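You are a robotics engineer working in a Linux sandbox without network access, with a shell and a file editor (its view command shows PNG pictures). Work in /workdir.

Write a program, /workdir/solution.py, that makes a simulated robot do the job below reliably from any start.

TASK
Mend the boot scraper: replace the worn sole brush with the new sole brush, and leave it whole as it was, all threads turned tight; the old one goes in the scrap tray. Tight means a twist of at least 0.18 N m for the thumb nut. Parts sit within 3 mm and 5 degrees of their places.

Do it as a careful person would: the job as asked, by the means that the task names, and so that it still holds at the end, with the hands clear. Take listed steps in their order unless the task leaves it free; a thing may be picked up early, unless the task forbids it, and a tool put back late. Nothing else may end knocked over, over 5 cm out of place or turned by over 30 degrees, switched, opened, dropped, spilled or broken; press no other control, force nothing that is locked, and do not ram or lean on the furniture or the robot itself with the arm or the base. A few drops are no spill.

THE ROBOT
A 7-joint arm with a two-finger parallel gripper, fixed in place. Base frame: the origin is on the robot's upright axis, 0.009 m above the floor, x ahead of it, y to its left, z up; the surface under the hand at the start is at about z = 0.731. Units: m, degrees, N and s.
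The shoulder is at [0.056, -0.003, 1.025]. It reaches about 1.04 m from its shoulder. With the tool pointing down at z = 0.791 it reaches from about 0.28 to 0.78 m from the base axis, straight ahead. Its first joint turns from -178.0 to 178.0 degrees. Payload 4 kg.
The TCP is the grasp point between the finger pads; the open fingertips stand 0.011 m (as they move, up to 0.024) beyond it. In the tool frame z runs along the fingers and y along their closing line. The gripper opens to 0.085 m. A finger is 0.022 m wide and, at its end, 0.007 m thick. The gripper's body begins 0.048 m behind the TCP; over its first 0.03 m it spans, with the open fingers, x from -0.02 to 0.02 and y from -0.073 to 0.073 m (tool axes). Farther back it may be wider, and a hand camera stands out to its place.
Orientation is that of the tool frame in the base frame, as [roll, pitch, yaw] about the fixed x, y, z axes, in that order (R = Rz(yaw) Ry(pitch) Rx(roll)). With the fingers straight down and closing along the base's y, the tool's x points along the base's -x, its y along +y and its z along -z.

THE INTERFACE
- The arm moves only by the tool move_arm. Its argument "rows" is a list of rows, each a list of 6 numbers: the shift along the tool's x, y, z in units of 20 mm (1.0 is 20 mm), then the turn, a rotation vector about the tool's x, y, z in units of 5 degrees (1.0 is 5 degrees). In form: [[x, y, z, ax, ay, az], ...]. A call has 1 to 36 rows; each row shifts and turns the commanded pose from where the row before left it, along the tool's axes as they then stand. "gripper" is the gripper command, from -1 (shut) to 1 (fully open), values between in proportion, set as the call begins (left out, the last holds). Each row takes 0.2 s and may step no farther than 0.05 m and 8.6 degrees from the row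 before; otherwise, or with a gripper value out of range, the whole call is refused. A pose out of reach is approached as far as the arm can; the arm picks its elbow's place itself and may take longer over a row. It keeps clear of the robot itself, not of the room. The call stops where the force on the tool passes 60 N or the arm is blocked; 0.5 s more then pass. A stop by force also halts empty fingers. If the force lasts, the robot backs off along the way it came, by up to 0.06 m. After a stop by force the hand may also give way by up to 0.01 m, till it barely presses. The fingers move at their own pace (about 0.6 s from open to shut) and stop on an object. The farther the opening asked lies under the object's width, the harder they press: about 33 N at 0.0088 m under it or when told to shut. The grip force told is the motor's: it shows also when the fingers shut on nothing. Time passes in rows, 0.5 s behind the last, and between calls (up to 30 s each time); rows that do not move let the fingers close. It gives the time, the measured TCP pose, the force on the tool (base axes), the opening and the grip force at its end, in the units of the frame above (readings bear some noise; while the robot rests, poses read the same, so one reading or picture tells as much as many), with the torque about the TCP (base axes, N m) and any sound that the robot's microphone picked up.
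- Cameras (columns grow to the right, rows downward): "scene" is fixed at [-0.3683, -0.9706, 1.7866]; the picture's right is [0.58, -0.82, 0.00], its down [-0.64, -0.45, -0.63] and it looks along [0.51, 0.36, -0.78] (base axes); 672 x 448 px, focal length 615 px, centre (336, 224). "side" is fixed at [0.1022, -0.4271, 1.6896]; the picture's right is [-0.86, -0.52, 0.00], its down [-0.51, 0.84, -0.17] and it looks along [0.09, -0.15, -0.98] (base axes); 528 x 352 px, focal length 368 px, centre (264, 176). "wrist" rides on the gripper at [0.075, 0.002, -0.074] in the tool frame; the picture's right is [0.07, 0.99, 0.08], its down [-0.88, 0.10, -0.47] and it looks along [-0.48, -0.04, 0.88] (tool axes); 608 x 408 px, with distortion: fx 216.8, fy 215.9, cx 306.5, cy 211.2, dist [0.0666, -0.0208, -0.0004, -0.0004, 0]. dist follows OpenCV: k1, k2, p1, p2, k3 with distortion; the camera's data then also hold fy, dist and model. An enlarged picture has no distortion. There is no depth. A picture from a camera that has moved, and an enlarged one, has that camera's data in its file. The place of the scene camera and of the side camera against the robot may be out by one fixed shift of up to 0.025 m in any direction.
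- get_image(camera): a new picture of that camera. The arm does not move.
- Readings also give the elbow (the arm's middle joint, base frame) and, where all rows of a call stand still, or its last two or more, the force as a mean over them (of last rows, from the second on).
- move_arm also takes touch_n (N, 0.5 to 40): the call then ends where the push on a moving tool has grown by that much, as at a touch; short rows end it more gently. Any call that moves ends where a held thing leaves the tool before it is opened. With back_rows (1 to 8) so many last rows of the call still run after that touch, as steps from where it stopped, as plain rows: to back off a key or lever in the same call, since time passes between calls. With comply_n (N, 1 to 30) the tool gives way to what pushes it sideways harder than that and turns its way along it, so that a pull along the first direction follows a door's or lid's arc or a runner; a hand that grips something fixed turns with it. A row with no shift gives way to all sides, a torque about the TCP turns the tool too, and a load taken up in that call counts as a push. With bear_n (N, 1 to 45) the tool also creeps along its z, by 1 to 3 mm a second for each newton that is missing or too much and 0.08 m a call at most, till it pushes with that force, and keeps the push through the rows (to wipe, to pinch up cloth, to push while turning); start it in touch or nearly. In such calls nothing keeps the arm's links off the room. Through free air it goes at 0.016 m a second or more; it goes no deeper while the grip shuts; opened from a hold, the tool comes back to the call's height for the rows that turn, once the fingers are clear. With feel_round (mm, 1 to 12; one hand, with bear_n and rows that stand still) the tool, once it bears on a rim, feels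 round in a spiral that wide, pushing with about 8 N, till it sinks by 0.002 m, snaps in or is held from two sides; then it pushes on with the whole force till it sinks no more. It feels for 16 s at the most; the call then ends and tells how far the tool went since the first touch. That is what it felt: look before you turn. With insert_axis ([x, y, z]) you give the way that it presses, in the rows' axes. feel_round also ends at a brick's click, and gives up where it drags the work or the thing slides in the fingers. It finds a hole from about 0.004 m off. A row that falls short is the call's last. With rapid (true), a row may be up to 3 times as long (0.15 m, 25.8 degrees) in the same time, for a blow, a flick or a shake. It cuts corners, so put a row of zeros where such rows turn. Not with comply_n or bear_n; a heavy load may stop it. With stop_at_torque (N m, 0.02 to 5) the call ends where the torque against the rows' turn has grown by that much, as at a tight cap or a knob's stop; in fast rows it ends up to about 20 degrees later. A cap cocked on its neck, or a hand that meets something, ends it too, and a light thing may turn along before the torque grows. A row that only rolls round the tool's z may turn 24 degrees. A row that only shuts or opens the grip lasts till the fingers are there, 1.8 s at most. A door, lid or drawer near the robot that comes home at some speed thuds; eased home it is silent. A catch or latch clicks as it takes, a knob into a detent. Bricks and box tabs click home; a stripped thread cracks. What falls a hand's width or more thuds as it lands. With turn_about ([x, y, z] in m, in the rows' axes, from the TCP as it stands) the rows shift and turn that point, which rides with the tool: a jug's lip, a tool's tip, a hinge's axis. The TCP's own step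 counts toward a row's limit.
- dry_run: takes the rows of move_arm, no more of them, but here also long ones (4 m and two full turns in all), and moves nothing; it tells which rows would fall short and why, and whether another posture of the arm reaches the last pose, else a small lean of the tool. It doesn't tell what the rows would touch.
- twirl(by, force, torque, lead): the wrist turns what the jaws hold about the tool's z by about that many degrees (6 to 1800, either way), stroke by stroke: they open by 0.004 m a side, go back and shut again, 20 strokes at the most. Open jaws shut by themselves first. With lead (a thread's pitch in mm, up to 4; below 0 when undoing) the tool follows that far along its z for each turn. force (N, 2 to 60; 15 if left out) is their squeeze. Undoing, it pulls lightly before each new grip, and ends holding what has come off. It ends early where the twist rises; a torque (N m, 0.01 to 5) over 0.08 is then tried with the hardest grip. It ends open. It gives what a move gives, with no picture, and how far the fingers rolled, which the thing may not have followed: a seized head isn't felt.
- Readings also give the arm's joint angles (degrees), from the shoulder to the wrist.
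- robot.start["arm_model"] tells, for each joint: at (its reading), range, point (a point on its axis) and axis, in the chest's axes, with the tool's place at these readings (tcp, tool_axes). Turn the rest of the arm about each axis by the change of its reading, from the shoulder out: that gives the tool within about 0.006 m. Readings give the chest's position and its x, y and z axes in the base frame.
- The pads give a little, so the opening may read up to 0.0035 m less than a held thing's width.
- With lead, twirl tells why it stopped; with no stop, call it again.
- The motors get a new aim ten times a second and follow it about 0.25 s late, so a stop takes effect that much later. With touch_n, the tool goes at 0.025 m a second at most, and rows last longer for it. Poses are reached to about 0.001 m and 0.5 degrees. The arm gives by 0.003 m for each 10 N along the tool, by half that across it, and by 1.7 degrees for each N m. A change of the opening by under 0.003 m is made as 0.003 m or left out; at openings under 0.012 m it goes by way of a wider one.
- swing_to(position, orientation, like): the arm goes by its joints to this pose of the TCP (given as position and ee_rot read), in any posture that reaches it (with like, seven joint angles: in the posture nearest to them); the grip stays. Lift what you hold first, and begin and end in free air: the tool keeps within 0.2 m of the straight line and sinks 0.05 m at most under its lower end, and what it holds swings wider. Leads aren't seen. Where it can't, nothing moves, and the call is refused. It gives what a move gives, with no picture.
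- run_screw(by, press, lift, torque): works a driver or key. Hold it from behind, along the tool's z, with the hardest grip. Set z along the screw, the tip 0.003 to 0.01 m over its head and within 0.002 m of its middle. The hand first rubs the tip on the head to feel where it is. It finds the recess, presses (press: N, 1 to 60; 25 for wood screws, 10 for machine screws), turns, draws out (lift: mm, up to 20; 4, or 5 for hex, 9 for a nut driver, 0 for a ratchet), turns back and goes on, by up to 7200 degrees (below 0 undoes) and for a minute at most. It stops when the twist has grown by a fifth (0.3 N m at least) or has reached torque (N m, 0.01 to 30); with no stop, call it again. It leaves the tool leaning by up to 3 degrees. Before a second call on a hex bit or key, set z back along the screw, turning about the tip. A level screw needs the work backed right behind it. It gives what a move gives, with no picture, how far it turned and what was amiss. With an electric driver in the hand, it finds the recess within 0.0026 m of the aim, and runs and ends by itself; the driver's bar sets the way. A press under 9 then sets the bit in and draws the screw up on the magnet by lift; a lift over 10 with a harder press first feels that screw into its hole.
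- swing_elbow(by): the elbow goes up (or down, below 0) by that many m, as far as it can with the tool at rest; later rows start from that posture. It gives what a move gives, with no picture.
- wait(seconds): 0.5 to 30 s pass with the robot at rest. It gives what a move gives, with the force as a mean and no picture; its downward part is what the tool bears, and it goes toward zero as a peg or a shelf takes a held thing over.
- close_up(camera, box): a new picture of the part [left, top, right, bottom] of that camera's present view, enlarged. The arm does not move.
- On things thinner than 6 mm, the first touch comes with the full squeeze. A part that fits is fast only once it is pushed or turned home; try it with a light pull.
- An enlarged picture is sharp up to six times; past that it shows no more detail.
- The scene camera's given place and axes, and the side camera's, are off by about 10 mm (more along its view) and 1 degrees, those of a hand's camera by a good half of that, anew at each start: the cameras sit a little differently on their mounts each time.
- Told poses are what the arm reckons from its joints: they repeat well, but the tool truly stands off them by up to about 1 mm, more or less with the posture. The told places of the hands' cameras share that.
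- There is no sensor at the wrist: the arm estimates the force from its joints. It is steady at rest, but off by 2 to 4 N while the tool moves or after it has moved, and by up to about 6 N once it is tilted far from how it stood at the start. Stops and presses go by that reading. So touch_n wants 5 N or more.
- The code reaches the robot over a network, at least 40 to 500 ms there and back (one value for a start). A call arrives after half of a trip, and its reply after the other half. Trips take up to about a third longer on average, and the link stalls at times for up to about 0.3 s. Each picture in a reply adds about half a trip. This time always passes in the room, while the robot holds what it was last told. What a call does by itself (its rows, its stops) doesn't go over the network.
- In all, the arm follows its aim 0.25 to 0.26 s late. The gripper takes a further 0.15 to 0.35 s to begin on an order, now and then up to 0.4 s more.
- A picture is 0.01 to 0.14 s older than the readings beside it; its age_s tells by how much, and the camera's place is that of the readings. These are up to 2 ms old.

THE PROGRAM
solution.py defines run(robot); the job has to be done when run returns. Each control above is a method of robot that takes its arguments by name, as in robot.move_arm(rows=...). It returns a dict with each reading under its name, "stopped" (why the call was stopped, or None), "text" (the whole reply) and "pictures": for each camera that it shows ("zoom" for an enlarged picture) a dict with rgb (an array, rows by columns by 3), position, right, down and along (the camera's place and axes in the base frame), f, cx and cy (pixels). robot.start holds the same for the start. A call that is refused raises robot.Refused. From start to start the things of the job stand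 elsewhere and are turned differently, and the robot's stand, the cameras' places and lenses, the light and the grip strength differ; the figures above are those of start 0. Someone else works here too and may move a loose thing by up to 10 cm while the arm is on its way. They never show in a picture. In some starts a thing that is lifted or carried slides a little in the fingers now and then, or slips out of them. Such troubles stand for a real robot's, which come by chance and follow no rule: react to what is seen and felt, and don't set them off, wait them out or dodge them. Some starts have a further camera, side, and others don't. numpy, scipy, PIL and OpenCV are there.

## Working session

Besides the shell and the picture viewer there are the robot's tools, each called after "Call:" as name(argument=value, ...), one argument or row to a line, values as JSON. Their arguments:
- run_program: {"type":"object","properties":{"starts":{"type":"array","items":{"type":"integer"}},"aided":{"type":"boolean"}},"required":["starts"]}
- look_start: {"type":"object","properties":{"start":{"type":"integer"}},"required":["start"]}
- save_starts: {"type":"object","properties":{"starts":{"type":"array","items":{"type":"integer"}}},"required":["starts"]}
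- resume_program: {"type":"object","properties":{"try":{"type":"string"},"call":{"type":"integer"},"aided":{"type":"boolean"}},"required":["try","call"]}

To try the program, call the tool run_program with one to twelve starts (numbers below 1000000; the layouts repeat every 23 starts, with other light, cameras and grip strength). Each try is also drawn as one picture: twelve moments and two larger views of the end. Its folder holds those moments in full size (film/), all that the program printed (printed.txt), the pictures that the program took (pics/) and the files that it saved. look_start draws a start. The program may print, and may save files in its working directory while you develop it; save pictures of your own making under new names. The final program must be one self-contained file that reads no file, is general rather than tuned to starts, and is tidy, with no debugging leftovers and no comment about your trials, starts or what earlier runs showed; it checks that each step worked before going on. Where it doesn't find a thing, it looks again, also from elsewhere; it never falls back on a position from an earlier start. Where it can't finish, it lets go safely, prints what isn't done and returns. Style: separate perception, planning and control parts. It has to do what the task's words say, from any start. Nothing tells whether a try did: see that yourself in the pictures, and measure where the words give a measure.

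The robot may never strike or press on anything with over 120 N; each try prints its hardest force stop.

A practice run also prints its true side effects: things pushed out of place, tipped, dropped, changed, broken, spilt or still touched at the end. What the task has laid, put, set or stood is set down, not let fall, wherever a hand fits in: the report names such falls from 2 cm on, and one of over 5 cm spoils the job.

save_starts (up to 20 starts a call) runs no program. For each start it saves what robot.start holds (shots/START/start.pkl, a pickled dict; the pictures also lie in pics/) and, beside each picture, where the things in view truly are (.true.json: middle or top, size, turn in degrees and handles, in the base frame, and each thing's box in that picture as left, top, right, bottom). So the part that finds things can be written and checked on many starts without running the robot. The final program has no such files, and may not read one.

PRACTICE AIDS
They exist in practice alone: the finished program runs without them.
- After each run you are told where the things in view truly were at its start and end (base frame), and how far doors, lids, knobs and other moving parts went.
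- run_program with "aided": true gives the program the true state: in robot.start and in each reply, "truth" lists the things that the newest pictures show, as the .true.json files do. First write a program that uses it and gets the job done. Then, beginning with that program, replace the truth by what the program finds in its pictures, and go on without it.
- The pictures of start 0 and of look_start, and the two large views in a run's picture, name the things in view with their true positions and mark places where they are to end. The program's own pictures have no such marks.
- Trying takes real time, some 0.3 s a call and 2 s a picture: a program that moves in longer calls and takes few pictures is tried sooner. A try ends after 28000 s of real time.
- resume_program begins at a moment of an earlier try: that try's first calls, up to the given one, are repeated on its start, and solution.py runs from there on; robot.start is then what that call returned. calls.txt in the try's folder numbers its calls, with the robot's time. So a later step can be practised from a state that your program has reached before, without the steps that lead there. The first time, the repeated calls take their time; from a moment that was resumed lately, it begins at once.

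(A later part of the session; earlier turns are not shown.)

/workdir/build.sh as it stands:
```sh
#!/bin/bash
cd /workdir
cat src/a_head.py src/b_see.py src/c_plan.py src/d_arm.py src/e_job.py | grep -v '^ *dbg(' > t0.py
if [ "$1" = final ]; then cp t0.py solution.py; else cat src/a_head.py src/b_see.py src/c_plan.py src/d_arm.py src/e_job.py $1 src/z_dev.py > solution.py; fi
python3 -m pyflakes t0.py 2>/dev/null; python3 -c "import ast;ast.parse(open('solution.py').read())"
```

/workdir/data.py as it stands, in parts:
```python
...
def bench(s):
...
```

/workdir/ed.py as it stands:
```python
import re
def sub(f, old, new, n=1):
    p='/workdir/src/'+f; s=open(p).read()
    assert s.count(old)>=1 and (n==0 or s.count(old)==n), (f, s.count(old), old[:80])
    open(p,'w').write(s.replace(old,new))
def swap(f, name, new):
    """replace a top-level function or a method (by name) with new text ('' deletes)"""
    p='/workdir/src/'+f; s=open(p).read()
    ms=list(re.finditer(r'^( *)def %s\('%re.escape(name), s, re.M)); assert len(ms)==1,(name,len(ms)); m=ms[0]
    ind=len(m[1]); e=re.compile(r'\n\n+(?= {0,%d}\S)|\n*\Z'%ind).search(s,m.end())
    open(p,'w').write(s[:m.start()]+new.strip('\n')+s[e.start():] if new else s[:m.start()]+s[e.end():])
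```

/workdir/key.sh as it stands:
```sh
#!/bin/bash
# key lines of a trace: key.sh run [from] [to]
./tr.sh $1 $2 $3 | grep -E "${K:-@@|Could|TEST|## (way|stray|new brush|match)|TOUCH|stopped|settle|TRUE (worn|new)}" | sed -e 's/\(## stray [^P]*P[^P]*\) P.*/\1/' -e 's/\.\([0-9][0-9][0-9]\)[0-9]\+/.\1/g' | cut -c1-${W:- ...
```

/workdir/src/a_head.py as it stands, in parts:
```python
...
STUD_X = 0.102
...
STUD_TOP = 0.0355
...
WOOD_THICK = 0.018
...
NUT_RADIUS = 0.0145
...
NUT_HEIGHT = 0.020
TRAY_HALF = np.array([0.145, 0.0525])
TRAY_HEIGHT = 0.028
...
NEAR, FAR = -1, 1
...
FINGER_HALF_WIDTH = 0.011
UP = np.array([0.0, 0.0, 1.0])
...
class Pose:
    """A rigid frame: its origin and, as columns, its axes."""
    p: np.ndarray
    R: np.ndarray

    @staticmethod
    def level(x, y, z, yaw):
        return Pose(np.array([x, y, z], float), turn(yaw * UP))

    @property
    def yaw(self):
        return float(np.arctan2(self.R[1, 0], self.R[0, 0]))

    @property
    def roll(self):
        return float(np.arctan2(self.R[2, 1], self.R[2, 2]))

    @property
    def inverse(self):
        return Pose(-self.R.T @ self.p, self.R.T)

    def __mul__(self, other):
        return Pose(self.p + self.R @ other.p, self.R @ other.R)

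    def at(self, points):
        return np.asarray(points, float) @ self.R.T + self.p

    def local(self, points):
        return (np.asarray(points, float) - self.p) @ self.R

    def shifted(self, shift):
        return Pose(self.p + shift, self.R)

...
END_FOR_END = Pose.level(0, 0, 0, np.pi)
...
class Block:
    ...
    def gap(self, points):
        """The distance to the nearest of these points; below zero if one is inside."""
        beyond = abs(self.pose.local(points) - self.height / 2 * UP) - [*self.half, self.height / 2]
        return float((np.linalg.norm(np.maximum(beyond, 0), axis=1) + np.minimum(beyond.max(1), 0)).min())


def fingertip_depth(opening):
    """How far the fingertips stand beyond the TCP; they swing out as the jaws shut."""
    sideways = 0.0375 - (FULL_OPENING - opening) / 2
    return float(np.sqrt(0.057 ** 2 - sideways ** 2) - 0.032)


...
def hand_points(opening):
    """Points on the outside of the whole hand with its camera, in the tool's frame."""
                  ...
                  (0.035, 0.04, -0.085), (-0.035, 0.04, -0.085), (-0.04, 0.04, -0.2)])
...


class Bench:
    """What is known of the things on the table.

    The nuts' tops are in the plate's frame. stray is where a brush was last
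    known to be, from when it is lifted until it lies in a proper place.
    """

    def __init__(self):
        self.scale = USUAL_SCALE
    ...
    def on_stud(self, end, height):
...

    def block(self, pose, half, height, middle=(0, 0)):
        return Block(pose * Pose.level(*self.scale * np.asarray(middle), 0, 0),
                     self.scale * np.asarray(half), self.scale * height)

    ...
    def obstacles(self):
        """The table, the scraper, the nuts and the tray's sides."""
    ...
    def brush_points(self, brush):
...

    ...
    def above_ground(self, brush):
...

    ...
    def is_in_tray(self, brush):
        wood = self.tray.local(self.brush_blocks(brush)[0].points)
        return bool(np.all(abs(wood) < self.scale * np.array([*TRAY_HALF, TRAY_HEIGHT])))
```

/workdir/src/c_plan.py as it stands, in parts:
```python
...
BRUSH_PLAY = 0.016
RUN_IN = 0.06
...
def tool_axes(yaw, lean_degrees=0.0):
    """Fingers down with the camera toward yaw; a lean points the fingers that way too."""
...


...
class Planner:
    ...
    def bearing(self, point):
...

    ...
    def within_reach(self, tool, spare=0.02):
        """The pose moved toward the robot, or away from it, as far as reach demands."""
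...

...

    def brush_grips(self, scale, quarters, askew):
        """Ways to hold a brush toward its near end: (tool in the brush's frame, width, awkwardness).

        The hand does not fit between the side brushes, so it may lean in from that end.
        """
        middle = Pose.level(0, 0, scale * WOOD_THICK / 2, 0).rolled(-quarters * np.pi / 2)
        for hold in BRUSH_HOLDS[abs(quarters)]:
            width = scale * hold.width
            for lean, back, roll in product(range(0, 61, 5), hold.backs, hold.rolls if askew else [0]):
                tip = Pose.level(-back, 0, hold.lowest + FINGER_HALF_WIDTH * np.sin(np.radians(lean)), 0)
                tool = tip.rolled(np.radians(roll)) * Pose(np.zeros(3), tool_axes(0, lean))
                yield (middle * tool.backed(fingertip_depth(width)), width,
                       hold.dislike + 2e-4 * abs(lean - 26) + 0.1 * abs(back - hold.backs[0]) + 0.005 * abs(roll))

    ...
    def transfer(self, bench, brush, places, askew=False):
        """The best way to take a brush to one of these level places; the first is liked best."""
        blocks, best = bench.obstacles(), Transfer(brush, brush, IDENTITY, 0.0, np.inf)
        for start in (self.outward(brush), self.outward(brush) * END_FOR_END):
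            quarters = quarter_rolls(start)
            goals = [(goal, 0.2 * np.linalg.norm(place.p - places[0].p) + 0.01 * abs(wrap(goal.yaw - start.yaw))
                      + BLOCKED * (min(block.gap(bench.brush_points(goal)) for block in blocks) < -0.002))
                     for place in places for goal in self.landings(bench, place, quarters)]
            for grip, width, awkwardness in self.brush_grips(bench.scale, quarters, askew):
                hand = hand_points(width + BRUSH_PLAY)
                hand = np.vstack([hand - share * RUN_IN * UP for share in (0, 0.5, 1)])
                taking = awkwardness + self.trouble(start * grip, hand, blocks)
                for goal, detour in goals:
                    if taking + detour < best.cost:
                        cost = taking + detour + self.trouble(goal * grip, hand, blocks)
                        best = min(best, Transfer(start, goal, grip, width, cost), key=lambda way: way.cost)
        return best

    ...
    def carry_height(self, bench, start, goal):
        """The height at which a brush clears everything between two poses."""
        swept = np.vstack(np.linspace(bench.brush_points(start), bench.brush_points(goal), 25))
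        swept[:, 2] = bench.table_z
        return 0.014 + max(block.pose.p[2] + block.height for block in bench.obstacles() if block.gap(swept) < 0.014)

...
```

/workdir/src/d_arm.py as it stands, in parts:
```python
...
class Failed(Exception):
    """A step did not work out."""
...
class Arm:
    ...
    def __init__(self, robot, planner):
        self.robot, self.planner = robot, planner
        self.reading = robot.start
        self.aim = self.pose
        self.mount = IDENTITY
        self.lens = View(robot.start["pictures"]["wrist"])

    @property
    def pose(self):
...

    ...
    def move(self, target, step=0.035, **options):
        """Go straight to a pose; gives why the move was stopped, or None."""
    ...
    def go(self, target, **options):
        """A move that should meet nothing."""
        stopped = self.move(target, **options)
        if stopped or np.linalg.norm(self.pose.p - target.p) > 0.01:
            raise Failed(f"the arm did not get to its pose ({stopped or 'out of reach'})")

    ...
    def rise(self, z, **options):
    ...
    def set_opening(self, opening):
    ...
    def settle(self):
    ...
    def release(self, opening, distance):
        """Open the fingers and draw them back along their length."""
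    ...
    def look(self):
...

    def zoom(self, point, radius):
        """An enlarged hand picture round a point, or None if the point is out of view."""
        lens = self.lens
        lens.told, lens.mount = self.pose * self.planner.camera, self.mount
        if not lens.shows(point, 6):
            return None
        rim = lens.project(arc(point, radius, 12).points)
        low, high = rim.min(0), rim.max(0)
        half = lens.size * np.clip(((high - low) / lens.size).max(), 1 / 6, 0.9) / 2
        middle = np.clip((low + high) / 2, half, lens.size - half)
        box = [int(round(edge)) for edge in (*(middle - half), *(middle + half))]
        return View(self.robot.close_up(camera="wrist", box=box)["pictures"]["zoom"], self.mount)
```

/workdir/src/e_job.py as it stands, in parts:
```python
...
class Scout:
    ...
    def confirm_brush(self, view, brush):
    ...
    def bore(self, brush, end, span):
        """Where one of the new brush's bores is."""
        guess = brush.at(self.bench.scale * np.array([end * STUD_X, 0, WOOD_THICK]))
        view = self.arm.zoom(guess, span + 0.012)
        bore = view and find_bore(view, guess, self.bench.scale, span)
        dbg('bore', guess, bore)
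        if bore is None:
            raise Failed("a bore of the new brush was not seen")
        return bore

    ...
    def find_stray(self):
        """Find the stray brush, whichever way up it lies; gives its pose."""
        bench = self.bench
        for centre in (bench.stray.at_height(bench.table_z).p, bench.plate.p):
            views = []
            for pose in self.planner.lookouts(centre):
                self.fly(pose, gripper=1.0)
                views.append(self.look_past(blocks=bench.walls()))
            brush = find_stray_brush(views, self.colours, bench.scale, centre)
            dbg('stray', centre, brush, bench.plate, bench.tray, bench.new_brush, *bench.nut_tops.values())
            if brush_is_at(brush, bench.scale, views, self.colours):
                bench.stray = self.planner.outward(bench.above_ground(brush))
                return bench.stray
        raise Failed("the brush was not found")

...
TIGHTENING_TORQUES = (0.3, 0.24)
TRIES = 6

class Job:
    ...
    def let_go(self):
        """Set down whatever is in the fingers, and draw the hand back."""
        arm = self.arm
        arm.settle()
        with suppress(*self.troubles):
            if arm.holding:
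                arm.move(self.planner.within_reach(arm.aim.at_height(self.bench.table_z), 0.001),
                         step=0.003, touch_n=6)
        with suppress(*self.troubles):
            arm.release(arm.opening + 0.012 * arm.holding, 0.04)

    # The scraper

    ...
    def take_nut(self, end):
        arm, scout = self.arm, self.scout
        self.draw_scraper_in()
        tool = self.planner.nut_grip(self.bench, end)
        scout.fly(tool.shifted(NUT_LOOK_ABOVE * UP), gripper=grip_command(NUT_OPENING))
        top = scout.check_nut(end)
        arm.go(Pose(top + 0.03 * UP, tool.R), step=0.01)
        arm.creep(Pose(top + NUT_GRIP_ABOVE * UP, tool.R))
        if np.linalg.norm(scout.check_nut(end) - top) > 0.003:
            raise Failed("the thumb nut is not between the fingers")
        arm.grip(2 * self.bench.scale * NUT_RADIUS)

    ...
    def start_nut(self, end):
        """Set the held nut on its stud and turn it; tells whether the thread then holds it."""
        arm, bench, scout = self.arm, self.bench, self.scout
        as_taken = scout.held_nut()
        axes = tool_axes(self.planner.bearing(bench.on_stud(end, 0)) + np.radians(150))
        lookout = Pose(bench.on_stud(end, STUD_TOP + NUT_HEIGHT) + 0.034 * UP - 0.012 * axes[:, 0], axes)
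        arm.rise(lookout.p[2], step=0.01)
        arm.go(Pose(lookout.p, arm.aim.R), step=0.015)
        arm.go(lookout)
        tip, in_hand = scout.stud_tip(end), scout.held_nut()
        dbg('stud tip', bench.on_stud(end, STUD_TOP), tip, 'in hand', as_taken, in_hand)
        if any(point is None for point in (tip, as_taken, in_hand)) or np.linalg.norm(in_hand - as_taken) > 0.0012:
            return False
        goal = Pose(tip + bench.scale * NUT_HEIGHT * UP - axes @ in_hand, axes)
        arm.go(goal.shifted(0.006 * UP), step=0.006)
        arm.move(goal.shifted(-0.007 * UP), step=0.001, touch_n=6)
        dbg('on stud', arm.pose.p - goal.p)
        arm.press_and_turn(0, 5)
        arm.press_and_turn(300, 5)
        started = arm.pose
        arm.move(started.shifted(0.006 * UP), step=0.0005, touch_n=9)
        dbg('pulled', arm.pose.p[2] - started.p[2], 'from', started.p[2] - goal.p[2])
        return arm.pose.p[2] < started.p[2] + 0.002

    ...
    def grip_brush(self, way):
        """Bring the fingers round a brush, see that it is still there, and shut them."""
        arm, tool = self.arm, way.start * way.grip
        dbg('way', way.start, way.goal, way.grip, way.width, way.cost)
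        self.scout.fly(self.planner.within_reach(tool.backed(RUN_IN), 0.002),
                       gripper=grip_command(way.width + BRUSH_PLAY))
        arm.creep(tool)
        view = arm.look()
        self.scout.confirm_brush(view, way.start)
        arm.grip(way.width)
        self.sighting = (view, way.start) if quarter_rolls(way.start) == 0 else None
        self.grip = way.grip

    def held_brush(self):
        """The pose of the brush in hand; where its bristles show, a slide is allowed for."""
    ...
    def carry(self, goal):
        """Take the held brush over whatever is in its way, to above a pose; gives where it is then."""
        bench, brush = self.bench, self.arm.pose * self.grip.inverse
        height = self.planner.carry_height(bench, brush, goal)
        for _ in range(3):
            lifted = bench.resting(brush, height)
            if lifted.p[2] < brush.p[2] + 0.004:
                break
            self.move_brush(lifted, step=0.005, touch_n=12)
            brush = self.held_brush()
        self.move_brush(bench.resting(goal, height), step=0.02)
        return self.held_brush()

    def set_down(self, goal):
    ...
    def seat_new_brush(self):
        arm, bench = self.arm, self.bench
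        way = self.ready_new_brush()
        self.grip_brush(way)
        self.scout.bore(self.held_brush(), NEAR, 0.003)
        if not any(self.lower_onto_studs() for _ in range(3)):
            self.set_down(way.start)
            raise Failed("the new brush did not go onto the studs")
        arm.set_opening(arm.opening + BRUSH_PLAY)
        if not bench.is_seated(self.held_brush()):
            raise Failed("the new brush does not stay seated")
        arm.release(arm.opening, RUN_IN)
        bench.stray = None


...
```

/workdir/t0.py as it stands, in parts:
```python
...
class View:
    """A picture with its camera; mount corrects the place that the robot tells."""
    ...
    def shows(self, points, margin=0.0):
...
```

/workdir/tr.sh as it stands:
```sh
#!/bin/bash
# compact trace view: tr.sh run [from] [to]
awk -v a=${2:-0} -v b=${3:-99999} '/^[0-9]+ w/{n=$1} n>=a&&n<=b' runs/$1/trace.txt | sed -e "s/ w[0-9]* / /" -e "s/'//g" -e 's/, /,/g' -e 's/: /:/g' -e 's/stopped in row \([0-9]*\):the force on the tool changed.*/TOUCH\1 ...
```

```bash
cd /workdir && python3 - <<'E'
from ed import *
swap('a_head.py','above_ground','''
    def settled(self, brush):
        """A roughly seen pose of a brush, made to agree with what the brush lies on."""
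        for seat in (self.seat, self.seat * END_FOR_END):
            if abs(self.brush_points(brush) - self.brush_points(seat)).max() < 0.007:
                return seat
        points = self.brush_points(brush)
        ground = self.ground(points)
        if brush.R[2, 2] > np.cos(np.radians(13)) and np.ptp(ground) == 0 and brush.p[2] < ground[0] + 0.005:
            return Pose.level(*brush.at(WOOD_THICK * UP)[:2], ground[0], brush.yaw)
        return brush.shifted(max((ground - points[:, 2]).max(), 0) * UP)
''')
sub('e_job.py','bench.above_ground(brush)','bench.settled(brush)')
sub('a_head.py','np.array([*TRAY_HALF, TRAY_HEIGHT])','np.array([*TRAY_HALF, TRAY_HEIGHT + WOOD_THICK / 2])')
sub('a_head.py','''class Bench:''','''def gripping_room(width, play, run_in):
    """Points that the hand sweeps as it comes in along its fingers and shuts them to a width."""
    hand = hand_points(width + play)
    pads = product((-FINGER_HALF_WIDTH, 0, FINGER_HALF_WIDTH), np.linspace(width, width + play, 4) / 2, (1, -1))
    return np.vstack([*(hand - share * run_in * UP for share in (0, 0.5, 1)),
                      [(x, side * y, fingertip_depth(width)) for x, y, side in pads]])


class Bench:''')
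sub('c_plan.py','''                hand = hand_points(width + BRUSH_PLAY)
                hand = np.vstack([hand - share * RUN_IN * UP for share in (0, 0.5, 1)])
''','''                hand = gripping_room(width, BRUSH_PLAY, RUN_IN)
''')
sub('c_plan.py','''        return 0.014 + max(block.pose.p[2] + block.height for block in bench.obstacles() if block.gap(swept) < 0.014)''',
'''        tops = [block.pose.p[2] + block.height for block in bench.obstacles() if block.gap(swept) < 0.014]
        return max(*tops, bench.table_z + TRAY_HEIGHT) + 0.014''')
swap('d_arm.py','creep','''
    def creep(self, target, short=0.001):
        """Feel the way to a pose; a touch no more than so far short of it does no harm."""
        stopped = self.move(target, step=0.005, touch_n=8)
        if np.linalg.norm(self.pose.p - target.p) > (short if stopped else 0.01):
            raise Failed("something is in the fingers' way")
''')
swap('d_arm.py','grip','''
    def grip(self, width, tolerance):
        self.set_opening(0.0)
        self.settle()
        if abs(self.opening - width) > tolerance:
            raise Failed(f"the fingers shut to {self.opening * 1000:.0f} mm, not {width * 1000:.0f} mm")
''')
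sub('d_arm.py','''raise Failed(f"the arm did not get to its pose ({stopped or 'out of reach'})")''','''raise Failed("the arm was stopped on its way" if stopped else "the arm did not get to its pose")''')
sub('e_job.py','arm.grip(2 * self.bench.scale * NUT_RADIUS)','arm.grip(2 * self.bench.scale * NUT_RADIUS, 0.004)')
sub('e_job.py','''        arm.creep(tool)
        view = arm.look()
        self.scout.confirm_brush(view, way.start)
        arm.grip(way.width)''','''        arm.creep(tool, short=0.006)
        view = arm.look()
        self.scout.confirm_brush(view, way.start)
        arm.grip(way.width, 0.009)''')
sub('e_job.py','''            arm.release(arm.opening + 0.012 * arm.holding, 0.04)
''','''            arm.release(arm.opening + 0.012 * arm.holding, 0.04)
            arm.rise(self.bench.travel_z)
''')
sub('e_job.py','TRIES = 6','TRIES = 8')
E
./build.sh; wc -l solution.py
```

```text
1793 solution.py
```

Call:
run_program(
  starts=[1150,1151,1152,1153,1154,1155,1156,1157,1158,1159,1160,1161],
)

```text
start 1150: the program ran to its end; ended at 1158 s after 197 calls; force stops 0; side effects: none; picture: runs/022_start1150/film.png
truly, at the start (base frame, m): boot scraper middle [0.249, -0.543, 0.779], turned -135.0 degrees; new sole brush middle [0.142, -0.757, 0.752], turned 45.0 degrees; thumb nut middle [0.179, -0.474, 0.766], turned -135.0 degrees; thumb nut middle [0.319, -0.612, 0.768], turned -117.0 degrees; worn sole brush middle [0.249, -0.543, 0.76], turned -135.0 degrees; scrap tray top [0.361, -0.363, 0.735], turned -131.0 degrees; cricket shoe middle [0.659, -0.139, 0.829], turned -131.0 degrees; scrap tray middle [0.361, -0.363, 0.745], turned -131.0 degrees; long stud middle [0.469, -0.134, 0.754], turned -146.0 degrees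; short stud middle [0.506, -0.109, 0.752], turned -146.0 degrees; short stud middle [0.543, -0.084, 0.752], turned -146.0 degrees; stud holder middle [0.543, -0.084, 0.739], turned -146.0 degrees; long stud middle [0.581, -0.059, 0.754], turned -146.0 degrees; leaflet middle [0.823, -0.319, 0.859], turned -159.0 degrees
truly, at the end (base frame, m): boot scraper middle [0.249, -0.543, 0.779], turned -135.0 degrees; new sole brush middle [0.25, -0.542, 0.76], turned 46.0 degrees; thumb nut middle [0.179, -0.474, 0.766], turned -89.0 degrees; thumb nut middle [0.319, -0.612, 0.766], turned -68.0 degrees; worn sole brush middle [0.358, -0.363, 0.756], turned -130.0 degrees; scrap tray top [0.361, -0.363, 0.735], turned -131.0 degrees; scrap tray middle [0.361, -0.363, 0.745], turned -131.0 degrees; leaflet middle [0.521, -0.729, 0.859], turned -119.0 degrees; long stud middle [0.469, -0.134, 0.754], turned -146.0 degrees; nozzle middle [0.036, -0.791, 0.77], turned -77.0 degrees
The boot scraper is mended.
wall 1107 s, 198 calls

start 1151: the program ran to its end; ended at 1244 s after 215 calls; force stops 0; side effects: none; picture: runs/022_start1151/film.png
truly, at the start (base frame, m): boot scraper middle [0.23, -0.543, 0.779], turned -128.0 degrees; new sole brush middle [0.143, -0.673, 0.753], turned -120.0 degrees; thumb nut middle [0.155, -0.484, 0.766], turned -2.0 degrees; thumb nut middle [0.305, -0.601, 0.767], turned 173.0 degrees; worn sole brush middle [0.23, -0.543, 0.76], turned -128.0 degrees; scrap tray top [0.356, -0.379, 0.736], turned -119.0 degrees; scrap tray middle [0.356, -0.379, 0.746], turned -119.0 degrees
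truly, at the end (base frame, m): boot scraper middle [0.23, -0.542, 0.779], turned -128.0 degrees; new sole brush middle [0.23, -0.543, 0.76], turned -128.0 degrees; thumb nut middle [0.155, -0.484, 0.766], turned -163.0 degrees; thumb nut middle [0.305, -0.6, 0.766], turned -4.0 degrees; worn sole brush middle [0.355, -0.38, 0.757], turned -119.0 degrees; scrap tray top [0.356, -0.379, 0.736], turned -119.0 degrees; scrap tray middle [0.356, -0.379, 0.746], turned -119.0 degrees; leaflet middle [0.548, -0.648, 0.87], turned -136.0 degrees; nozzle middle [0.14, -0.839, 0.77], turned -93.0 degrees
Could not seat the new brush on the studs: the brush is not where it should be.
The boot scraper is mended.
wall 1234 s, 216 calls

start 1152: the program ran to its end; ended at 1209 s after 225 calls; force stops 0; side effects: none; picture: runs/022_start1152/film.png
truly, at the start (base frame, m): boot scraper middle [0.23, -0.567, 0.79], turned -148.0 degrees; new sole brush middle [0.064, -0.688, 0.763], turned -145.0 degrees; thumb nut middle [0.178, -0.483, 0.777], turned 4.0 degrees; thumb nut middle [0.282, -0.651, 0.778], turned -7.0 degrees; worn sole brush middle [0.23, -0.567, 0.77], turned -148.0 degrees; scrap tray top [0.398, -0.459, 0.745], turned -148.0 degrees; scrap tray middle [0.398, -0.459, 0.755], turned -148.0 degrees
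truly, at the end (base frame, m): boot scraper middle [0.23, -0.567, 0.79], turned -148.0 degrees; new sole brush middle [0.23, -0.567, 0.77], turned -148.0 degrees; thumb nut middle [0.178, -0.483, 0.776], turned -64.0 degrees; thumb nut middle [0.282, -0.651, 0.776], turned -90.0 degrees; worn sole brush middle [0.398, -0.457, 0.767], turned -148.0 degrees; scrap tray top [0.398, -0.459, 0.745], turned -148.0 degrees; scrap tray middle [0.398, -0.459, 0.755], turned -148.0 degrees; drip cup middle [-0.02, -0.827, 0.75], turned 170.0 degrees; leaflet middle [0.377, -0.889, 0.866], turned -155.0 degrees; nozzle middle [0.043, -0.881, 0.777], turned -98.0 degrees
Could not screw the far thumb nut tight: the thread did not take the thumb nut.
The boot scraper is mended.
wall 1223 s, 226 calls

start 1153: the program ran to its end; ended at 802 s after 290 calls; force stops 0; side effects: none; picture: runs/022_start1153/film.png
truly, at the start (base frame, m): boot scraper middle [0.289, -0.597, 0.794], turned -120.0 degrees; new sole brush middle [0.145, -0.723, 0.767], turned -138.0 degrees; thumb nut middle [0.205, -0.549, 0.781], turned 43.0 degrees; thumb nut middle [0.372, -0.646, 0.781], turned -19.0 degrees; worn sole brush middle [0.289, -0.597, 0.775], turned -120.0 degrees; scrap tray top [0.422, -0.429, 0.75], turned -112.0 degrees; long stud middle [0.397, -0.148, 0.769], turned -125.0 degrees; short stud middle [0.422, -0.111, 0.767], turned -125.0 degrees; cricket shoe middle [0.653, -0.16, 0.844], turned -122.0 degrees; short stud middle [0.448, -0.074, 0.767], turned -125.0 degrees; stud holder middle [0.448, -0.074, 0.754], turned -125.0 degrees; long stud middle [0.474, -0.037, 0.769], turned -125.0 degrees; scrap tray middle [0.422, -0.429,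 0.76], turned -112.0 degrees
truly, at the end (base frame, m): boot scraper middle [0.289, -0.597, 0.794], turned -120.0 degrees; new sole brush middle [0.288, -0.598, 0.775], turned -120.0 degrees; thumb nut middle [0.242, -0.488, 0.764], turned 80.0 degrees; thumb nut middle [0.408, -0.586, 0.764], turned 130.0 degrees; worn sole brush middle [0.421, -0.429, 0.771], turned -112.0 degrees; scrap tray top [0.422, -0.429, 0.75], turned -112.0 degrees; scrap tray middle [0.422, -0.429, 0.76], turned -112.0 degrees; leaflet middle [0.541, -0.831, 0.88], turned -116.0 degrees; nozzle middle [0.232, -0.893, 0.781], turned -137.0 degrees
Could not seat the new brush on the studs: a bore of the new brush was not seen.
Could not screw the far thumb nut tight: a pose is out of reach.
Could not screw the far thumb nut tight: a pose is out of reach.
Could not screw the far thumb nut tight: a pose is out of reach.
Could not screw the far thumb nut tight: a pose is out of reach.
Could not screw the far thumb nut tight: a pose is out of reach.
Could not screw the far thumb nut tight: a pose is out of reach.
Could not screw the far thumb nut tight: a pose is out of reach.
Could not screw the far thumb nut tight: a pose is out of reach.
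Not done: screw the far thumb nut tight; screw the near thumb nut tight; leave the scraper where it stood.
wall 789 s, 291 calls

start 1154: the program ran to its end; ended at 967 s after 211 calls; force stops 0; side effects: none; picture: runs/022_start1154/film.png
truly, at the start (base frame, m): boot scraper middle [0.293, -0.591, 0.787], turned -127.0 degrees; new sole brush middle [0.23, -0.776, 0.761], turned 47.0 degrees; thumb nut middle [0.216, -0.533, 0.774], turned 18.0 degrees; thumb nut middle [0.37, -0.648, 0.776], turned 142.0 degrees; worn sole brush middle [0.293, -0.591, 0.768], turned -127.0 degrees; scrap tray top [0.44, -0.478, 0.744], turned -134.0 degrees; long stud middle [0.549, -0.265, 0.763], turned -123.0 degrees; short stud middle [0.573, -0.228, 0.76], turned -123.0 degrees; short stud middle [0.598, -0.19, 0.76], turned -123.0 degrees; cricket shoe middle [0.741, -0.286, 0.838], turned -134.0 degrees; stud holder middle [0.598, -0.19, 0.748], turned -123.0 degrees; long stud middle [0.622, -0.152, 0.763], turned -123.0 degrees; scrap tray middle [0.44, -0.478, 0.753], turned -134.0 degrees
truly, at the end (base frame, m): boot scraper middle [0.293, -0.591, 0.787], turned -127.0 degrees; new sole brush middle [0.292, -0.591, 0.768], turned 53.0 degrees; thumb nut middle [0.216, -0.533, 0.774], turned -134.0 degrees; thumb nut middle [0.37, -0.648, 0.774], turned 1.0 degrees; worn sole brush middle [0.44, -0.478, 0.764], turned -134.0 degrees; scrap tray top [0.44, -0.478, 0.744], turned -134.0 degrees; scrap tray middle [0.44, -0.478, 0.753], turned -134.0 degrees; long stud middle [0.549, -0.265, 0.763], turned -123.0 degrees; drip cup middle [0.034, -0.853, 0.749], turned -146.0 degrees
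Could not screw the far thumb nut tight: a pose is out of reach.
The boot scraper is mended.
wall 964 s, 212 calls

start 1155: the program ran to its end; ended at 1022 s after 195 calls; force stops 0; side effects: none; picture: runs/022_start1155/film.png
truly, at the start (base frame, m): boot scraper middle [0.214, -0.565, 0.791], turned -140.0 degrees; new sole brush middle [0.023, -0.686, 0.763], turned -161.0 degrees; thumb nut middle [0.149, -0.488, 0.778], turned 15.0 degrees; thumb nut middle [0.279, -0.642, 0.778], turned -153.0 degrees; worn sole brush middle [0.214, -0.565, 0.771], turned -140.0 degrees; scrap tray top [0.353, -0.445, 0.745], turned -135.0 degrees; long stud middle [0.463, -0.187, 0.764], turned -153.0 degrees; cricket shoe middle [0.66, -0.258, 0.839], turned -140.0 degrees; short stud middle [0.503, -0.166, 0.762], turned -153.0 degrees; short stud middle [0.543, -0.146, 0.762], turned -153.0 degrees; stud holder middle [0.543, -0.146, 0.749], turned -153.0 degrees; long stud middle [0.583, -0.125, 0.764], turned -153.0 degrees; scrap tray middle [0.353, -0.445, 0.755], turned -135.0 degrees
truly, at the end (base frame, m): boot scraper middle [0.214, -0.564, 0.791], turned -140.0 degrees; new sole brush middle [0.214, -0.564, 0.771], turned -140.0 degrees; thumb nut middle [0.149, -0.486, 0.777], turned -138.0 degrees; thumb nut middle [0.278, -0.642, 0.777], turned -129.0 degrees; worn sole brush middle [0.353, -0.445, 0.767], turned -135.0 degrees; scrap tray top [0.353, -0.445, 0.745], turned -135.0 degrees; scrap tray middle [0.353, -0.445, 0.755], turned -135.0 degrees; leaflet middle [0.464, -0.76, 0.864], turned -140.0 degrees; long stud middle [0.463, -0.187, 0.764], turned -153.0 degrees; nozzle middle [-0.006, -0.842, 0.778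], turned -123.0 degrees
The boot scraper is mended.
wall 1030 s, 196 calls

start 1156: the program ran to its end; ended at 1072 s after 196 calls; force stops 0; side effects: none; picture: runs/022_start1156/film.png
truly, at the start (base frame, m): boot scraper middle [0.5, -0.368, 0.797], turned -109.0 degrees; new sole brush middle [0.49, -0.587, 0.769], turned 81.0 degrees; thumb nut middle [0.404, -0.335, 0.785], turned -114.0 degrees; thumb nut middle [0.596, -0.401, 0.784], turned -161.0 degrees; worn sole brush middle [0.5, -0.368, 0.777], turned -109.0 degrees; scrap tray top [0.532, -0.157, 0.751], turned -97.0 degrees; scrap tray middle [0.532, -0.157, 0.761], turned -97.0 degrees; leaflet middle [0.836, -0.311, 0.874], turned -93.0 degrees
truly, at the end (base frame, m): boot scraper middle [0.5, -0.368, 0.797], turned -109.0 degrees; new sole brush middle [0.499, -0.368, 0.777], turned 71.0 degrees; thumb nut middle [0.404, -0.334, 0.783], turned -79.0 degrees; thumb nut middle [0.596, -0.401, 0.783], turned -96.0 degrees; worn sole brush middle [0.534, -0.157, 0.773], turned -97.0 degrees; scrap tray top [0.532, -0.157, 0.751], turned -97.0 degrees; scrap tray middle [0.532, -0.157, 0.761], turned -97.0 degrees; leaflet middle [0.836, -0.311, 0.874], turned -93.0 degrees; nozzle middle [0.499, -0.753, 0.786], turned -147.0 degrees
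The boot scraper is mended.
wall 1128 s, 197 calls

start 1157: the program ran to its end; ended at 974 s after 223 calls; force stops 0; side effects: none; picture: runs/022_start1157/film.png
truly, at the start (base frame, m): boot scraper middle [0.256, -0.642, 0.791], turned -156.0 degrees; new sole brush middle [0.05, -0.705, 0.764], turned -126.0 degrees; thumb nut middle [0.215, -0.552, 0.778], turned 82.0 degrees; thumb nut middle [0.297, -0.733, 0.777], turned -156.0 degrees; worn sole brush middle [0.256, -0.642, 0.771], turned -156.0 degrees; scrap tray top [0.388, -0.484, 0.746], turned -138.0 degrees
truly, at the end (base frame, m): boot scraper middle [0.255, -0.638, 0.791], turned -156.0 degrees; new sole brush middle [0.255, -0.639, 0.771], turned -156.0 degrees; thumb nut middle [0.214, -0.548, 0.777], turned 138.0 degrees; thumb nut middle [0.296, -0.729, 0.777], turned -92.0 degrees; worn sole brush middle [0.388, -0.485, 0.767], turned -138.0 degrees; scrap tray top [0.388, -0.484, 0.746], turned -138.0 degrees; scrap tray middle [0.388, -0.484, 0.756], turned -138.0 degrees; leaflet middle [0.519, -0.82, 0.869], turned -129.0 degrees; nozzle middle [0.013, -0.881, 0.779], turned -169.0 degrees; air tube middle [0.046, -0.979, 0.817], turned -94.0 degrees; drip cup middle [-0.094, -0.844, 0.751], turned -124.0 degrees
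The boot scraper is mended.
wall 1020 s, 224 calls

start 1158: the program ran to its end; ended at 1054 s after 195 calls; force stops 0; side effects: none; picture: runs/022_start1158/film.png
truly, at the start (base frame, m): boot scraper middle [0.154, -0.596, 0.783], turned -123.0 degrees; new sole brush middle [0.056, -0.791, 0.756], turned -129.0 degrees; thumb nut middle [0.07, -0.541, 0.771], turned 133.0 degrees; thumb nut middle [0.238, -0.65, 0.772], turned 120.0 degrees; worn sole brush middle [0.154, -0.596, 0.764], turned -123.0 degrees; scrap tray top [0.321, -0.461, 0.738], turned -140.0 degrees; scrap tray middle [0.321, -0.461, 0.748], turned -140.0 degrees
truly, at the end (base frame, m): boot scraper middle [0.153, -0.595, 0.783], turned -123.0 degrees; new sole brush middle [0.154, -0.596, 0.764], turned -122.0 degrees; thumb nut middle [0.069, -0.541, 0.77], turned -170.0 degrees; thumb nut middle [0.238, -0.649, 0.77], turned 54.0 degrees; worn sole brush middle [0.322, -0.463, 0.76], turned -140.0 degrees; scrap tray top [0.321, -0.461, 0.738], turned -140.0 degrees; scrap tray middle [0.321, -0.461, 0.748], turned -140.0 degrees; leaflet middle [0.419, -0.833, 0.873], turned -140.0 degrees; drip cup middle [-0.079, -0.848, 0.742], turned 177.0 degrees; nozzle middle [-0.012, -0.916, 0.773], turned -168.0 degrees
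The boot scraper is mended.
wall 1058 s, 196 calls

start 1159: the program ran to its end; ended at 1061 s after 196 calls; force stops 0; side effects: none; picture: runs/022_start1159/film.png
truly, at the start (base frame, m): boot scraper middle [0.137, -0.597, 0.781], turned -155.0 degrees; new sole brush middle [-0.008, -0.727, 0.754], turned 38.0 degrees; thumb nut middle [0.096, -0.507, 0.768], turned -155.0 degrees; thumb nut middle [0.179, -0.687, 0.768], turned -155.0 degrees; worn sole brush middle [0.137, -0.597, 0.762], turned -155.0 degrees; scrap tray top [0.334, -0.481, 0.736], turned -153.0 degrees; scrap tray middle [0.334, -0.481, 0.746], turned -153.0 degrees
truly, at the end (base frame, m): boot scraper middle [0.138, -0.597, 0.781], turned -155.0 degrees; new sole brush middle [0.138, -0.597, 0.762], turned 25.0 degrees; thumb nut middle [0.096, -0.507, 0.768], turned 160.0 degrees; thumb nut middle [0.179, -0.687, 0.768], turned -12.0 degrees; worn sole brush middle [0.334, -0.482, 0.758], turned -154.0 degrees; scrap tray top [0.334, -0.481, 0.736], turned -153.0 degrees; scrap tray middle [0.334, -0.481, 0.746], turned -153.0 degrees; leaflet middle [0.373, -0.783, 0.867], turned -143.0 degrees; nozzle middle [0.001, -0.862, 0.767], turned -115.0 degrees; drip cup middle [-0.117, -0.773, 0.742], turned -120.0 degrees
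The boot scraper is mended.
wall 1014 s, 197 calls

start 1160: the program ran to its end; ended at 1063 s after 235 calls; force stops 0; side effects: none; picture: runs/022_start1160/film.png
truly, at the start (base frame, m): boot scraper middle [0.515, -0.496, 0.776], turned -72.0 degrees; new sole brush middle [0.472, -0.732, 0.75], turned -88.0 degrees; thumb nut middle [0.425, -0.525, 0.765], turned 143.0 degrees; thumb nut middle [0.604, -0.467, 0.765], turned 104.0 degrees; worn sole brush middle [0.515, -0.496, 0.758], turned -72.0 degrees; scrap tray top [0.562, -0.261, 0.734], turned -116.0 degrees
truly, at the end (base frame, m): boot scraper middle [0.514, -0.496, 0.776], turned -72.0 degrees; new sole brush middle [0.514, -0.496, 0.758], turned -72.0 degrees; thumb nut middle [0.425, -0.525, 0.763], turned 43.0 degrees; thumb nut middle [0.604, -0.467, 0.763], turned 13.0 degrees; worn sole brush middle [0.563, -0.261, 0.754], turned -116.0 degrees; scrap tray top [0.562, -0.261, 0.734], turned -116.0 degrees; scrap tray middle [0.562, -0.261, 0.743], turned -116.0 degrees; leaflet middle [0.818, -0.517, 0.867], turned -104.0 degrees; nozzle middle [0.557, -0.8, 0.766], turned -144.0 degrees; drip cup middle [0.417, -0.838, 0.738], turned -138.0 degrees; air tube middle [0.607, -0.865, 0.805], turned -139.0 degrees
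Could not seat the new brush on the studs: the brush is not where it should be.
The boot scraper is mended.
wall 1028 s, 236 calls

start 1161: the program ran to its end; ended at 1112 s after 228 calls; force stops 0; side effects: none; picture: runs/022_start1161/film.png
truly, at the start (base frame, m): boot scraper middle [0.152, -0.566, 0.794], turned -135.0 degrees; new sole brush middle [0.033, -0.75, 0.768], turned -155.0 degrees; thumb nut middle [0.085, -0.5, 0.782], turned 129.0 degrees; thumb nut middle [0.22, -0.633, 0.781], turned -135.0 degrees; worn sole brush middle [0.152, -0.566, 0.775], turned -135.0 degrees; scrap tray top [0.287, -0.447, 0.751], turned -128.0 degrees; cricket shoe middle [0.596, -0.215, 0.845], turned -135.0 degrees; long stud middle [0.424, -0.131, 0.77], turned -158.0 degrees; scrap tray middle [0.287, -0.447, 0.761], turned -128.0 degrees; short stud middle [0.465, -0.114, 0.768], turned -158.0 degrees; short stud middle [0.507, -0.097, 0.768], turned -158.0 degrees; stud holder middle [0.507, -0.097, 0.755], turned -158.0 degrees; long stud middle [0.548, -0.08, 0.77], turned -158.0 degrees; leaflet middle [0.764, -0.361, 0.876], turned -127.0 degrees
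truly, at the end (base frame, m): boot scraper middle [0.153, -0.564, 0.794], turned -136.0 degrees; new sole brush middle [0.153, -0.564, 0.775], turned -135.0 degrees; thumb nut middle [0.087, -0.497, 0.781], turned -87.0 degrees; thumb nut middle [0.22, -0.632, 0.781], turned -149.0 degrees; worn sole brush middle [0.287, -0.448, 0.772], turned -127.0 degrees; scrap tray top [0.287, -0.447, 0.751], turned -128.0 degrees; scrap tray middle [0.287, -0.447, 0.761], turned -128.0 degrees; leaflet middle [0.323, -0.828, 0.876], turned -128.0 degrees; nozzle middle [-0.011, -0.879, 0.782], turned -89.0 degrees
Could not screw the near thumb nut tight: the thread did not take the thumb nut.
The boot scraper is mended.
wall 1095 s, 229 calls
```

```bash
cd /workdir && ctx(){ ./tr.sh $1 | grep -B$3 -m${4:-1} "$2" | sed -e 's/\.\([0-9][0-9][0-9][0-9]\)[0-9]\+/.\1/g' | cut -c1-190; echo; }; ctx 022_start1153 "out of reach" 7; ctx 022_start1154 "out of reach" 6; ctx 022_start1153 "a bore" 9; for s in 1152 1161; do K="## stud tip|on stud|pulled|press_and" ./key.sh 022_start$s; done
```

```text
162 take_nut/check_nut/nut_top/zoom
## nut top [0.4055,-0.5842,0.7724] [0.4055,-0.584,0.7728]
163 take_nut/grip/set_opening {rows:1,gripper:-1.0} t591.5 [0.405,-0.5842,0.7818] [-179.9,0.0,-64.2] F[0.33,0.02,0.99] w0.0265 g37.3 
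164 take_nut/grip/settle {rows:1} t592.5 [0.405,-0.5842,0.7818] [-179.9,0.0,-64.2] F[0.31,0.1,0.86] w0.0265 g37.4 
165 start_nut/held_nut/nut_top/zoom
## nut top [0.405,-0.5842,0.7728] [0.4052,-0.5843,0.7727]
166 start_nut/rise/send {rows:8} t595.3 [0.4055,-0.5843,0.8325] [-179.9,0.0,-64.2] F[-0.3,-0.3,-1.9] w0.0265 g37.1 
Could not screw the far thumb nut tight:a pose is out of reach.

## nut top [0.4093,-0.5884,0.7657] [0.4089,-0.588,0.7652]
141 take_nut/grip/set_opening {rows:1,gripper:-1.0} t519.8 [0.4095,-0.5885,0.7749] [-179.9,0.1,-64.4] F[-1.26,0.73,0.23] w0.0267 g32.5 
142 take_nut/grip/settle {rows:1} t520.6 [0.4095,-0.5885,0.7749] [-179.9,0.1,-64.4] F[-1.2,0.69,0.28] w0.0267 g33.0 
143 start_nut/held_nut/nut_top/zoom
## nut top [0.4095,-0.5885,0.7659] [0.4093,-0.5878,0.7651]
144 start_nut/rise/send {rows:8} t523.0 [0.4097,-0.5884,0.8257] [-179.9,0.1,-64.4] F[-1.1,0.6,-0.8] w0.0267 g33.3 
Could not screw the far thumb nut tight:a pose is out of reach.

109 grip_brush/fly/travel/send {rows:6} t511.6 [0.0797,-0.6528,0.8272] [179.9,-25.0,-47.6] F[-1.4,-2.1,2.1] w0.0655 g0.1 
110 grip_brush/creep/send {rows:14,touch_n:8} t515.2 [0.0966,-0.6718,0.7729] [179.9,-25.0,-47.5] F[0.4,-1.5,1.6] w0.0655 g0.2 
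111 grip_brush/look
## match [0.8762,0.5764,0.734,0.1773,0.1315]
112 grip_brush/grip/set_opening {rows:1,gripper:-1.0} t517.5 [0.0966,-0.6715,0.7727] [179.9,-25.0,-47.5] F[0.13,-1.41,1.43] w0.0491 g37.7 
113 grip_brush/grip/settle {rows:1} t518.4 [0.0966,-0.6715,0.7728] [-180.0,-25.0,-47.5] F[-0.35,-1.34,1.62] w0.0491 g37.6 
114 held_brush/look
## held brush P[0.144,-0.7236,0.7459] r[0.01,0.01,-47.59] P[0.0006,0.0003,-0.0001] r[-0.01,-0.01,0.09]
## bore [0.0788,-0.6523,0.763] None
Could not seat the new brush on the studs:a bore of the new brush was not seen.

## stud tip [0.282,-0.650,0.774] [0.282,-0.649,0.774] in hand [0.000,-0.000,0.009] [-0.001,0.000,0.009]
## stud tip [0.281,-0.650,0.774] [0.282,-0.65,0.774] in hand [0.000,-0.000,0.009] [0.000,0.0,0.009]
## on stud [-0.000,-0.000,-0.000]
181 start_nut/press_and_turn/send {rows:3,bear_n:5} t711.7 [0.281,-0.650,0.803] [179.9,0.1,78.7] F[-2.53,0.21,4.36] w0.027 g39.9 
182 start_nut/press_and_turn/send {rows:33,bear_n:5,stop_at_torque:0.4} t720.8 [0.281,-0.651,0.801] [179.8,0.0,139.1] F[0.0,1.6,6.2] w0.027 g39.9 
## pulled 0.000 from -0.001
184 press_and_turn/send {rows:3,bear_n:2} t725.8 [0.281,-0.650,0.801] [179.8,0.0,139.1] F[-0.9,2.13,1.46] w0.027 g39.4 
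## stud tip [0.178,-0.483,0.774] [0.178,-0.482,0.774] in hand [0.000,-0.000,0.009] [0.000,-0.000,0.009]
## on stud [-0.000,-0.000,-0.000]
212 start_nut/press_and_turn/send {rows:3,bear_n:5} t978.6 [0.178,-0.483,0.802] [-179.9,0.0,73.7] F[-0.68,-0.75,4.96] w0.027 g39.8 
213 start_nut/press_and_turn/send {rows:33,bear_n:5,stop_at_torque:0.4} t987.8 [0.177,-0.483,0.801] [179.9,0.4,133.9] F[-1.4,0.2,4.0] w0.027 g39.6 
## pulled 0.0 from -0.001
215 press_and_turn/send {rows:3,bear_n:2} t992.5 [0.177,-0.483,0.801] [-179.9,0.4,133.9] F[-1.27,1.66,2.7] w0.027 g40.0 
## stud tip [0.220,-0.633,0.780] [0.220,-0.633,0.780] in hand [-0.001,0.000,0.009] [-0.000,0.001,0.009]
## on stud [0.000,-0.000,-0.003]
152 start_nut/press_and_turn/send {rows:3,bear_n:5} t633.2 [0.220,-0.633,0.804] [179.8,0.1,74.3] F[0.62,-2.86,4.16] w0.026 g29.7 
153 start_nut/press_and_turn/send {rows:33,bear_n:5,stop_at_torque:0.4} t642.6 [0.220,-0.633,0.803] [-179.8,0.2,134.1] F[-0.1,-2.7,5.3] w0.026 g29.8 
## pulled 0.000 from -0.004
155 press_and_turn/send {rows:3,bear_n:2} t648.1 [0.220,-0.633,0.803] [-179.8,0.0,134.0] F[0.17,-3.82,0.88] w0.026 g29.5 
## stud tip [0.083,-0.5,0.780] [0.085,-0.499,0.780] in hand [-0.000,0.000,0.009] [-0.000,0.000,0.009]
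## on stud [-0.000,0.000,-0.002]
182 start_nut/press_and_turn/send {rows:3,bear_n:5} t852.7 [0.085,-0.498,0.805] [179.9,0.0,62.5] F[-0.76,-1.54,4.58] w0.026 g30.1 
183 start_nut/press_and_turn/send {rows:33,bear_n:5,stop_at_torque:0.4} t862.1 [0.085,-0.497,0.805] [179.7,-0.2,122.8] F[-1.6,0.0,3.9] w0.026 g29.8 
## pulled 0.005 from -0.002
## stud tip [0.084,-0.497,0.780] [0.087,-0.497,0.780] in hand [-0.001,0.000,0.009] [-0.001,0.001,0.009]
## on stud [0.000,-0.000,-0.003]
216 start_nut/press_and_turn/send {rows:3,bear_n:5} t933.9 [0.087,-0.496,0.804] [180.0,0.0,62.6] F[-2.24,-0.14,4.88] w0.026 g29.7 
217 start_nut/press_and_turn/send {rows:33,bear_n:5,stop_at_torque:0.4} t943.2 [0.086,-0.496,0.803] [-179.7,0.2,122.2] F[-3.1,-3.1,5.9] w0.026 g29.5 
## pulled 0.0 from -0.004
219 press_and_turn/send {rows:3,bear_n:2} t948.5 [0.086,-0.496,0.803] [-179.7,0.0,122.3] F[-3.71,-2.68,2.04] w0.026 g29.6 
```

```bash
cd /workdir && python3 - <<'E'
from ed import *
sub('e_job.py','''        lookout = Pose(bench.on_stud(end, STUD_TOP + NUT_HEIGHT) + 0.034 * UP - 0.012 * axes[:, 0], axes)
''','')
sub('e_job.py','''        axes = tool_axes(self.planner.bearing(bench.on_stud(end, 0)) + np.radians(150))
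''','''        lookout = self.planner.stud_lookout(bench, end)
''')
sub('e_job.py','goal = Pose(tip + bench.scale * NUT_HEIGHT * UP - axes @ in_hand, axes)','goal = Pose(tip + bench.scale * NUT_HEIGHT * UP - lookout.R @ in_hand, lookout.R)')
sub('c_plan.py','''    def brush_grips(''','''    def stud_lookout(self, bench, end):
        """A pose from which a stud shows past the held nut, with the wrist wound back for screwing."""
        axes = tool_axes(self.bearing(bench.on_stud(end, 0)) + np.radians(150))
        above = Pose(bench.on_stud(end, STUD_TOP + NUT_HEIGHT) + 0.034 * UP - 0.012 * axes[:, 0], axes)
        return self.within_reach(above, 0.003)

    def brush_grips(''')
sub('d_arm.py','''    def zoom(self, point, radius):
        """An enlarged hand picture round a point, or None if the point is out of view."""
        lens = self.lens
        lens.told, lens.mount = self.pose * self.planner.camera, self.mount
        if not lens.shows(point, 6):
            return None
''','''    @property
    def lens(self):
        """The hand camera where it is now, without a new picture."""
        view = View(self.robot.start["pictures"]["wrist"], self.mount)
        view.told = self.pose * self.planner.camera
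        return view

    def zoom(self, point, radius):
        """An enlarged hand picture round a point, or None if the point is out of view."""
        lens = self.lens
        if not lens.shows(point, 6):
            return None
''')
sub('d_arm.py','''        self.lens = View(robot.start["pictures"]["wrist"])
''','')
sub('a_head.py','''    def block(self''','''    def bore(self, brush, end):
        return brush.at(self.scale * np.array([end * STUD_X, 0, WOOD_THICK]))

    def block(self''')
sub('e_job.py','guess = brush.at(self.bench.scale * np.array([end * STUD_X, 0, WOOD_THICK]))','guess = self.bench.bore(brush, end)')
sub('e_job.py','''        self.scout.bore(self.held_brush(), NEAR, 0.003)
''','''        brush = self.held_brush()
        if arm.lens.shows(bench.bore(brush, NEAR), 12):
            self.scout.bore(brush, NEAR, 0.003)
''')
E
./build.sh
```

```text
(no output)
```

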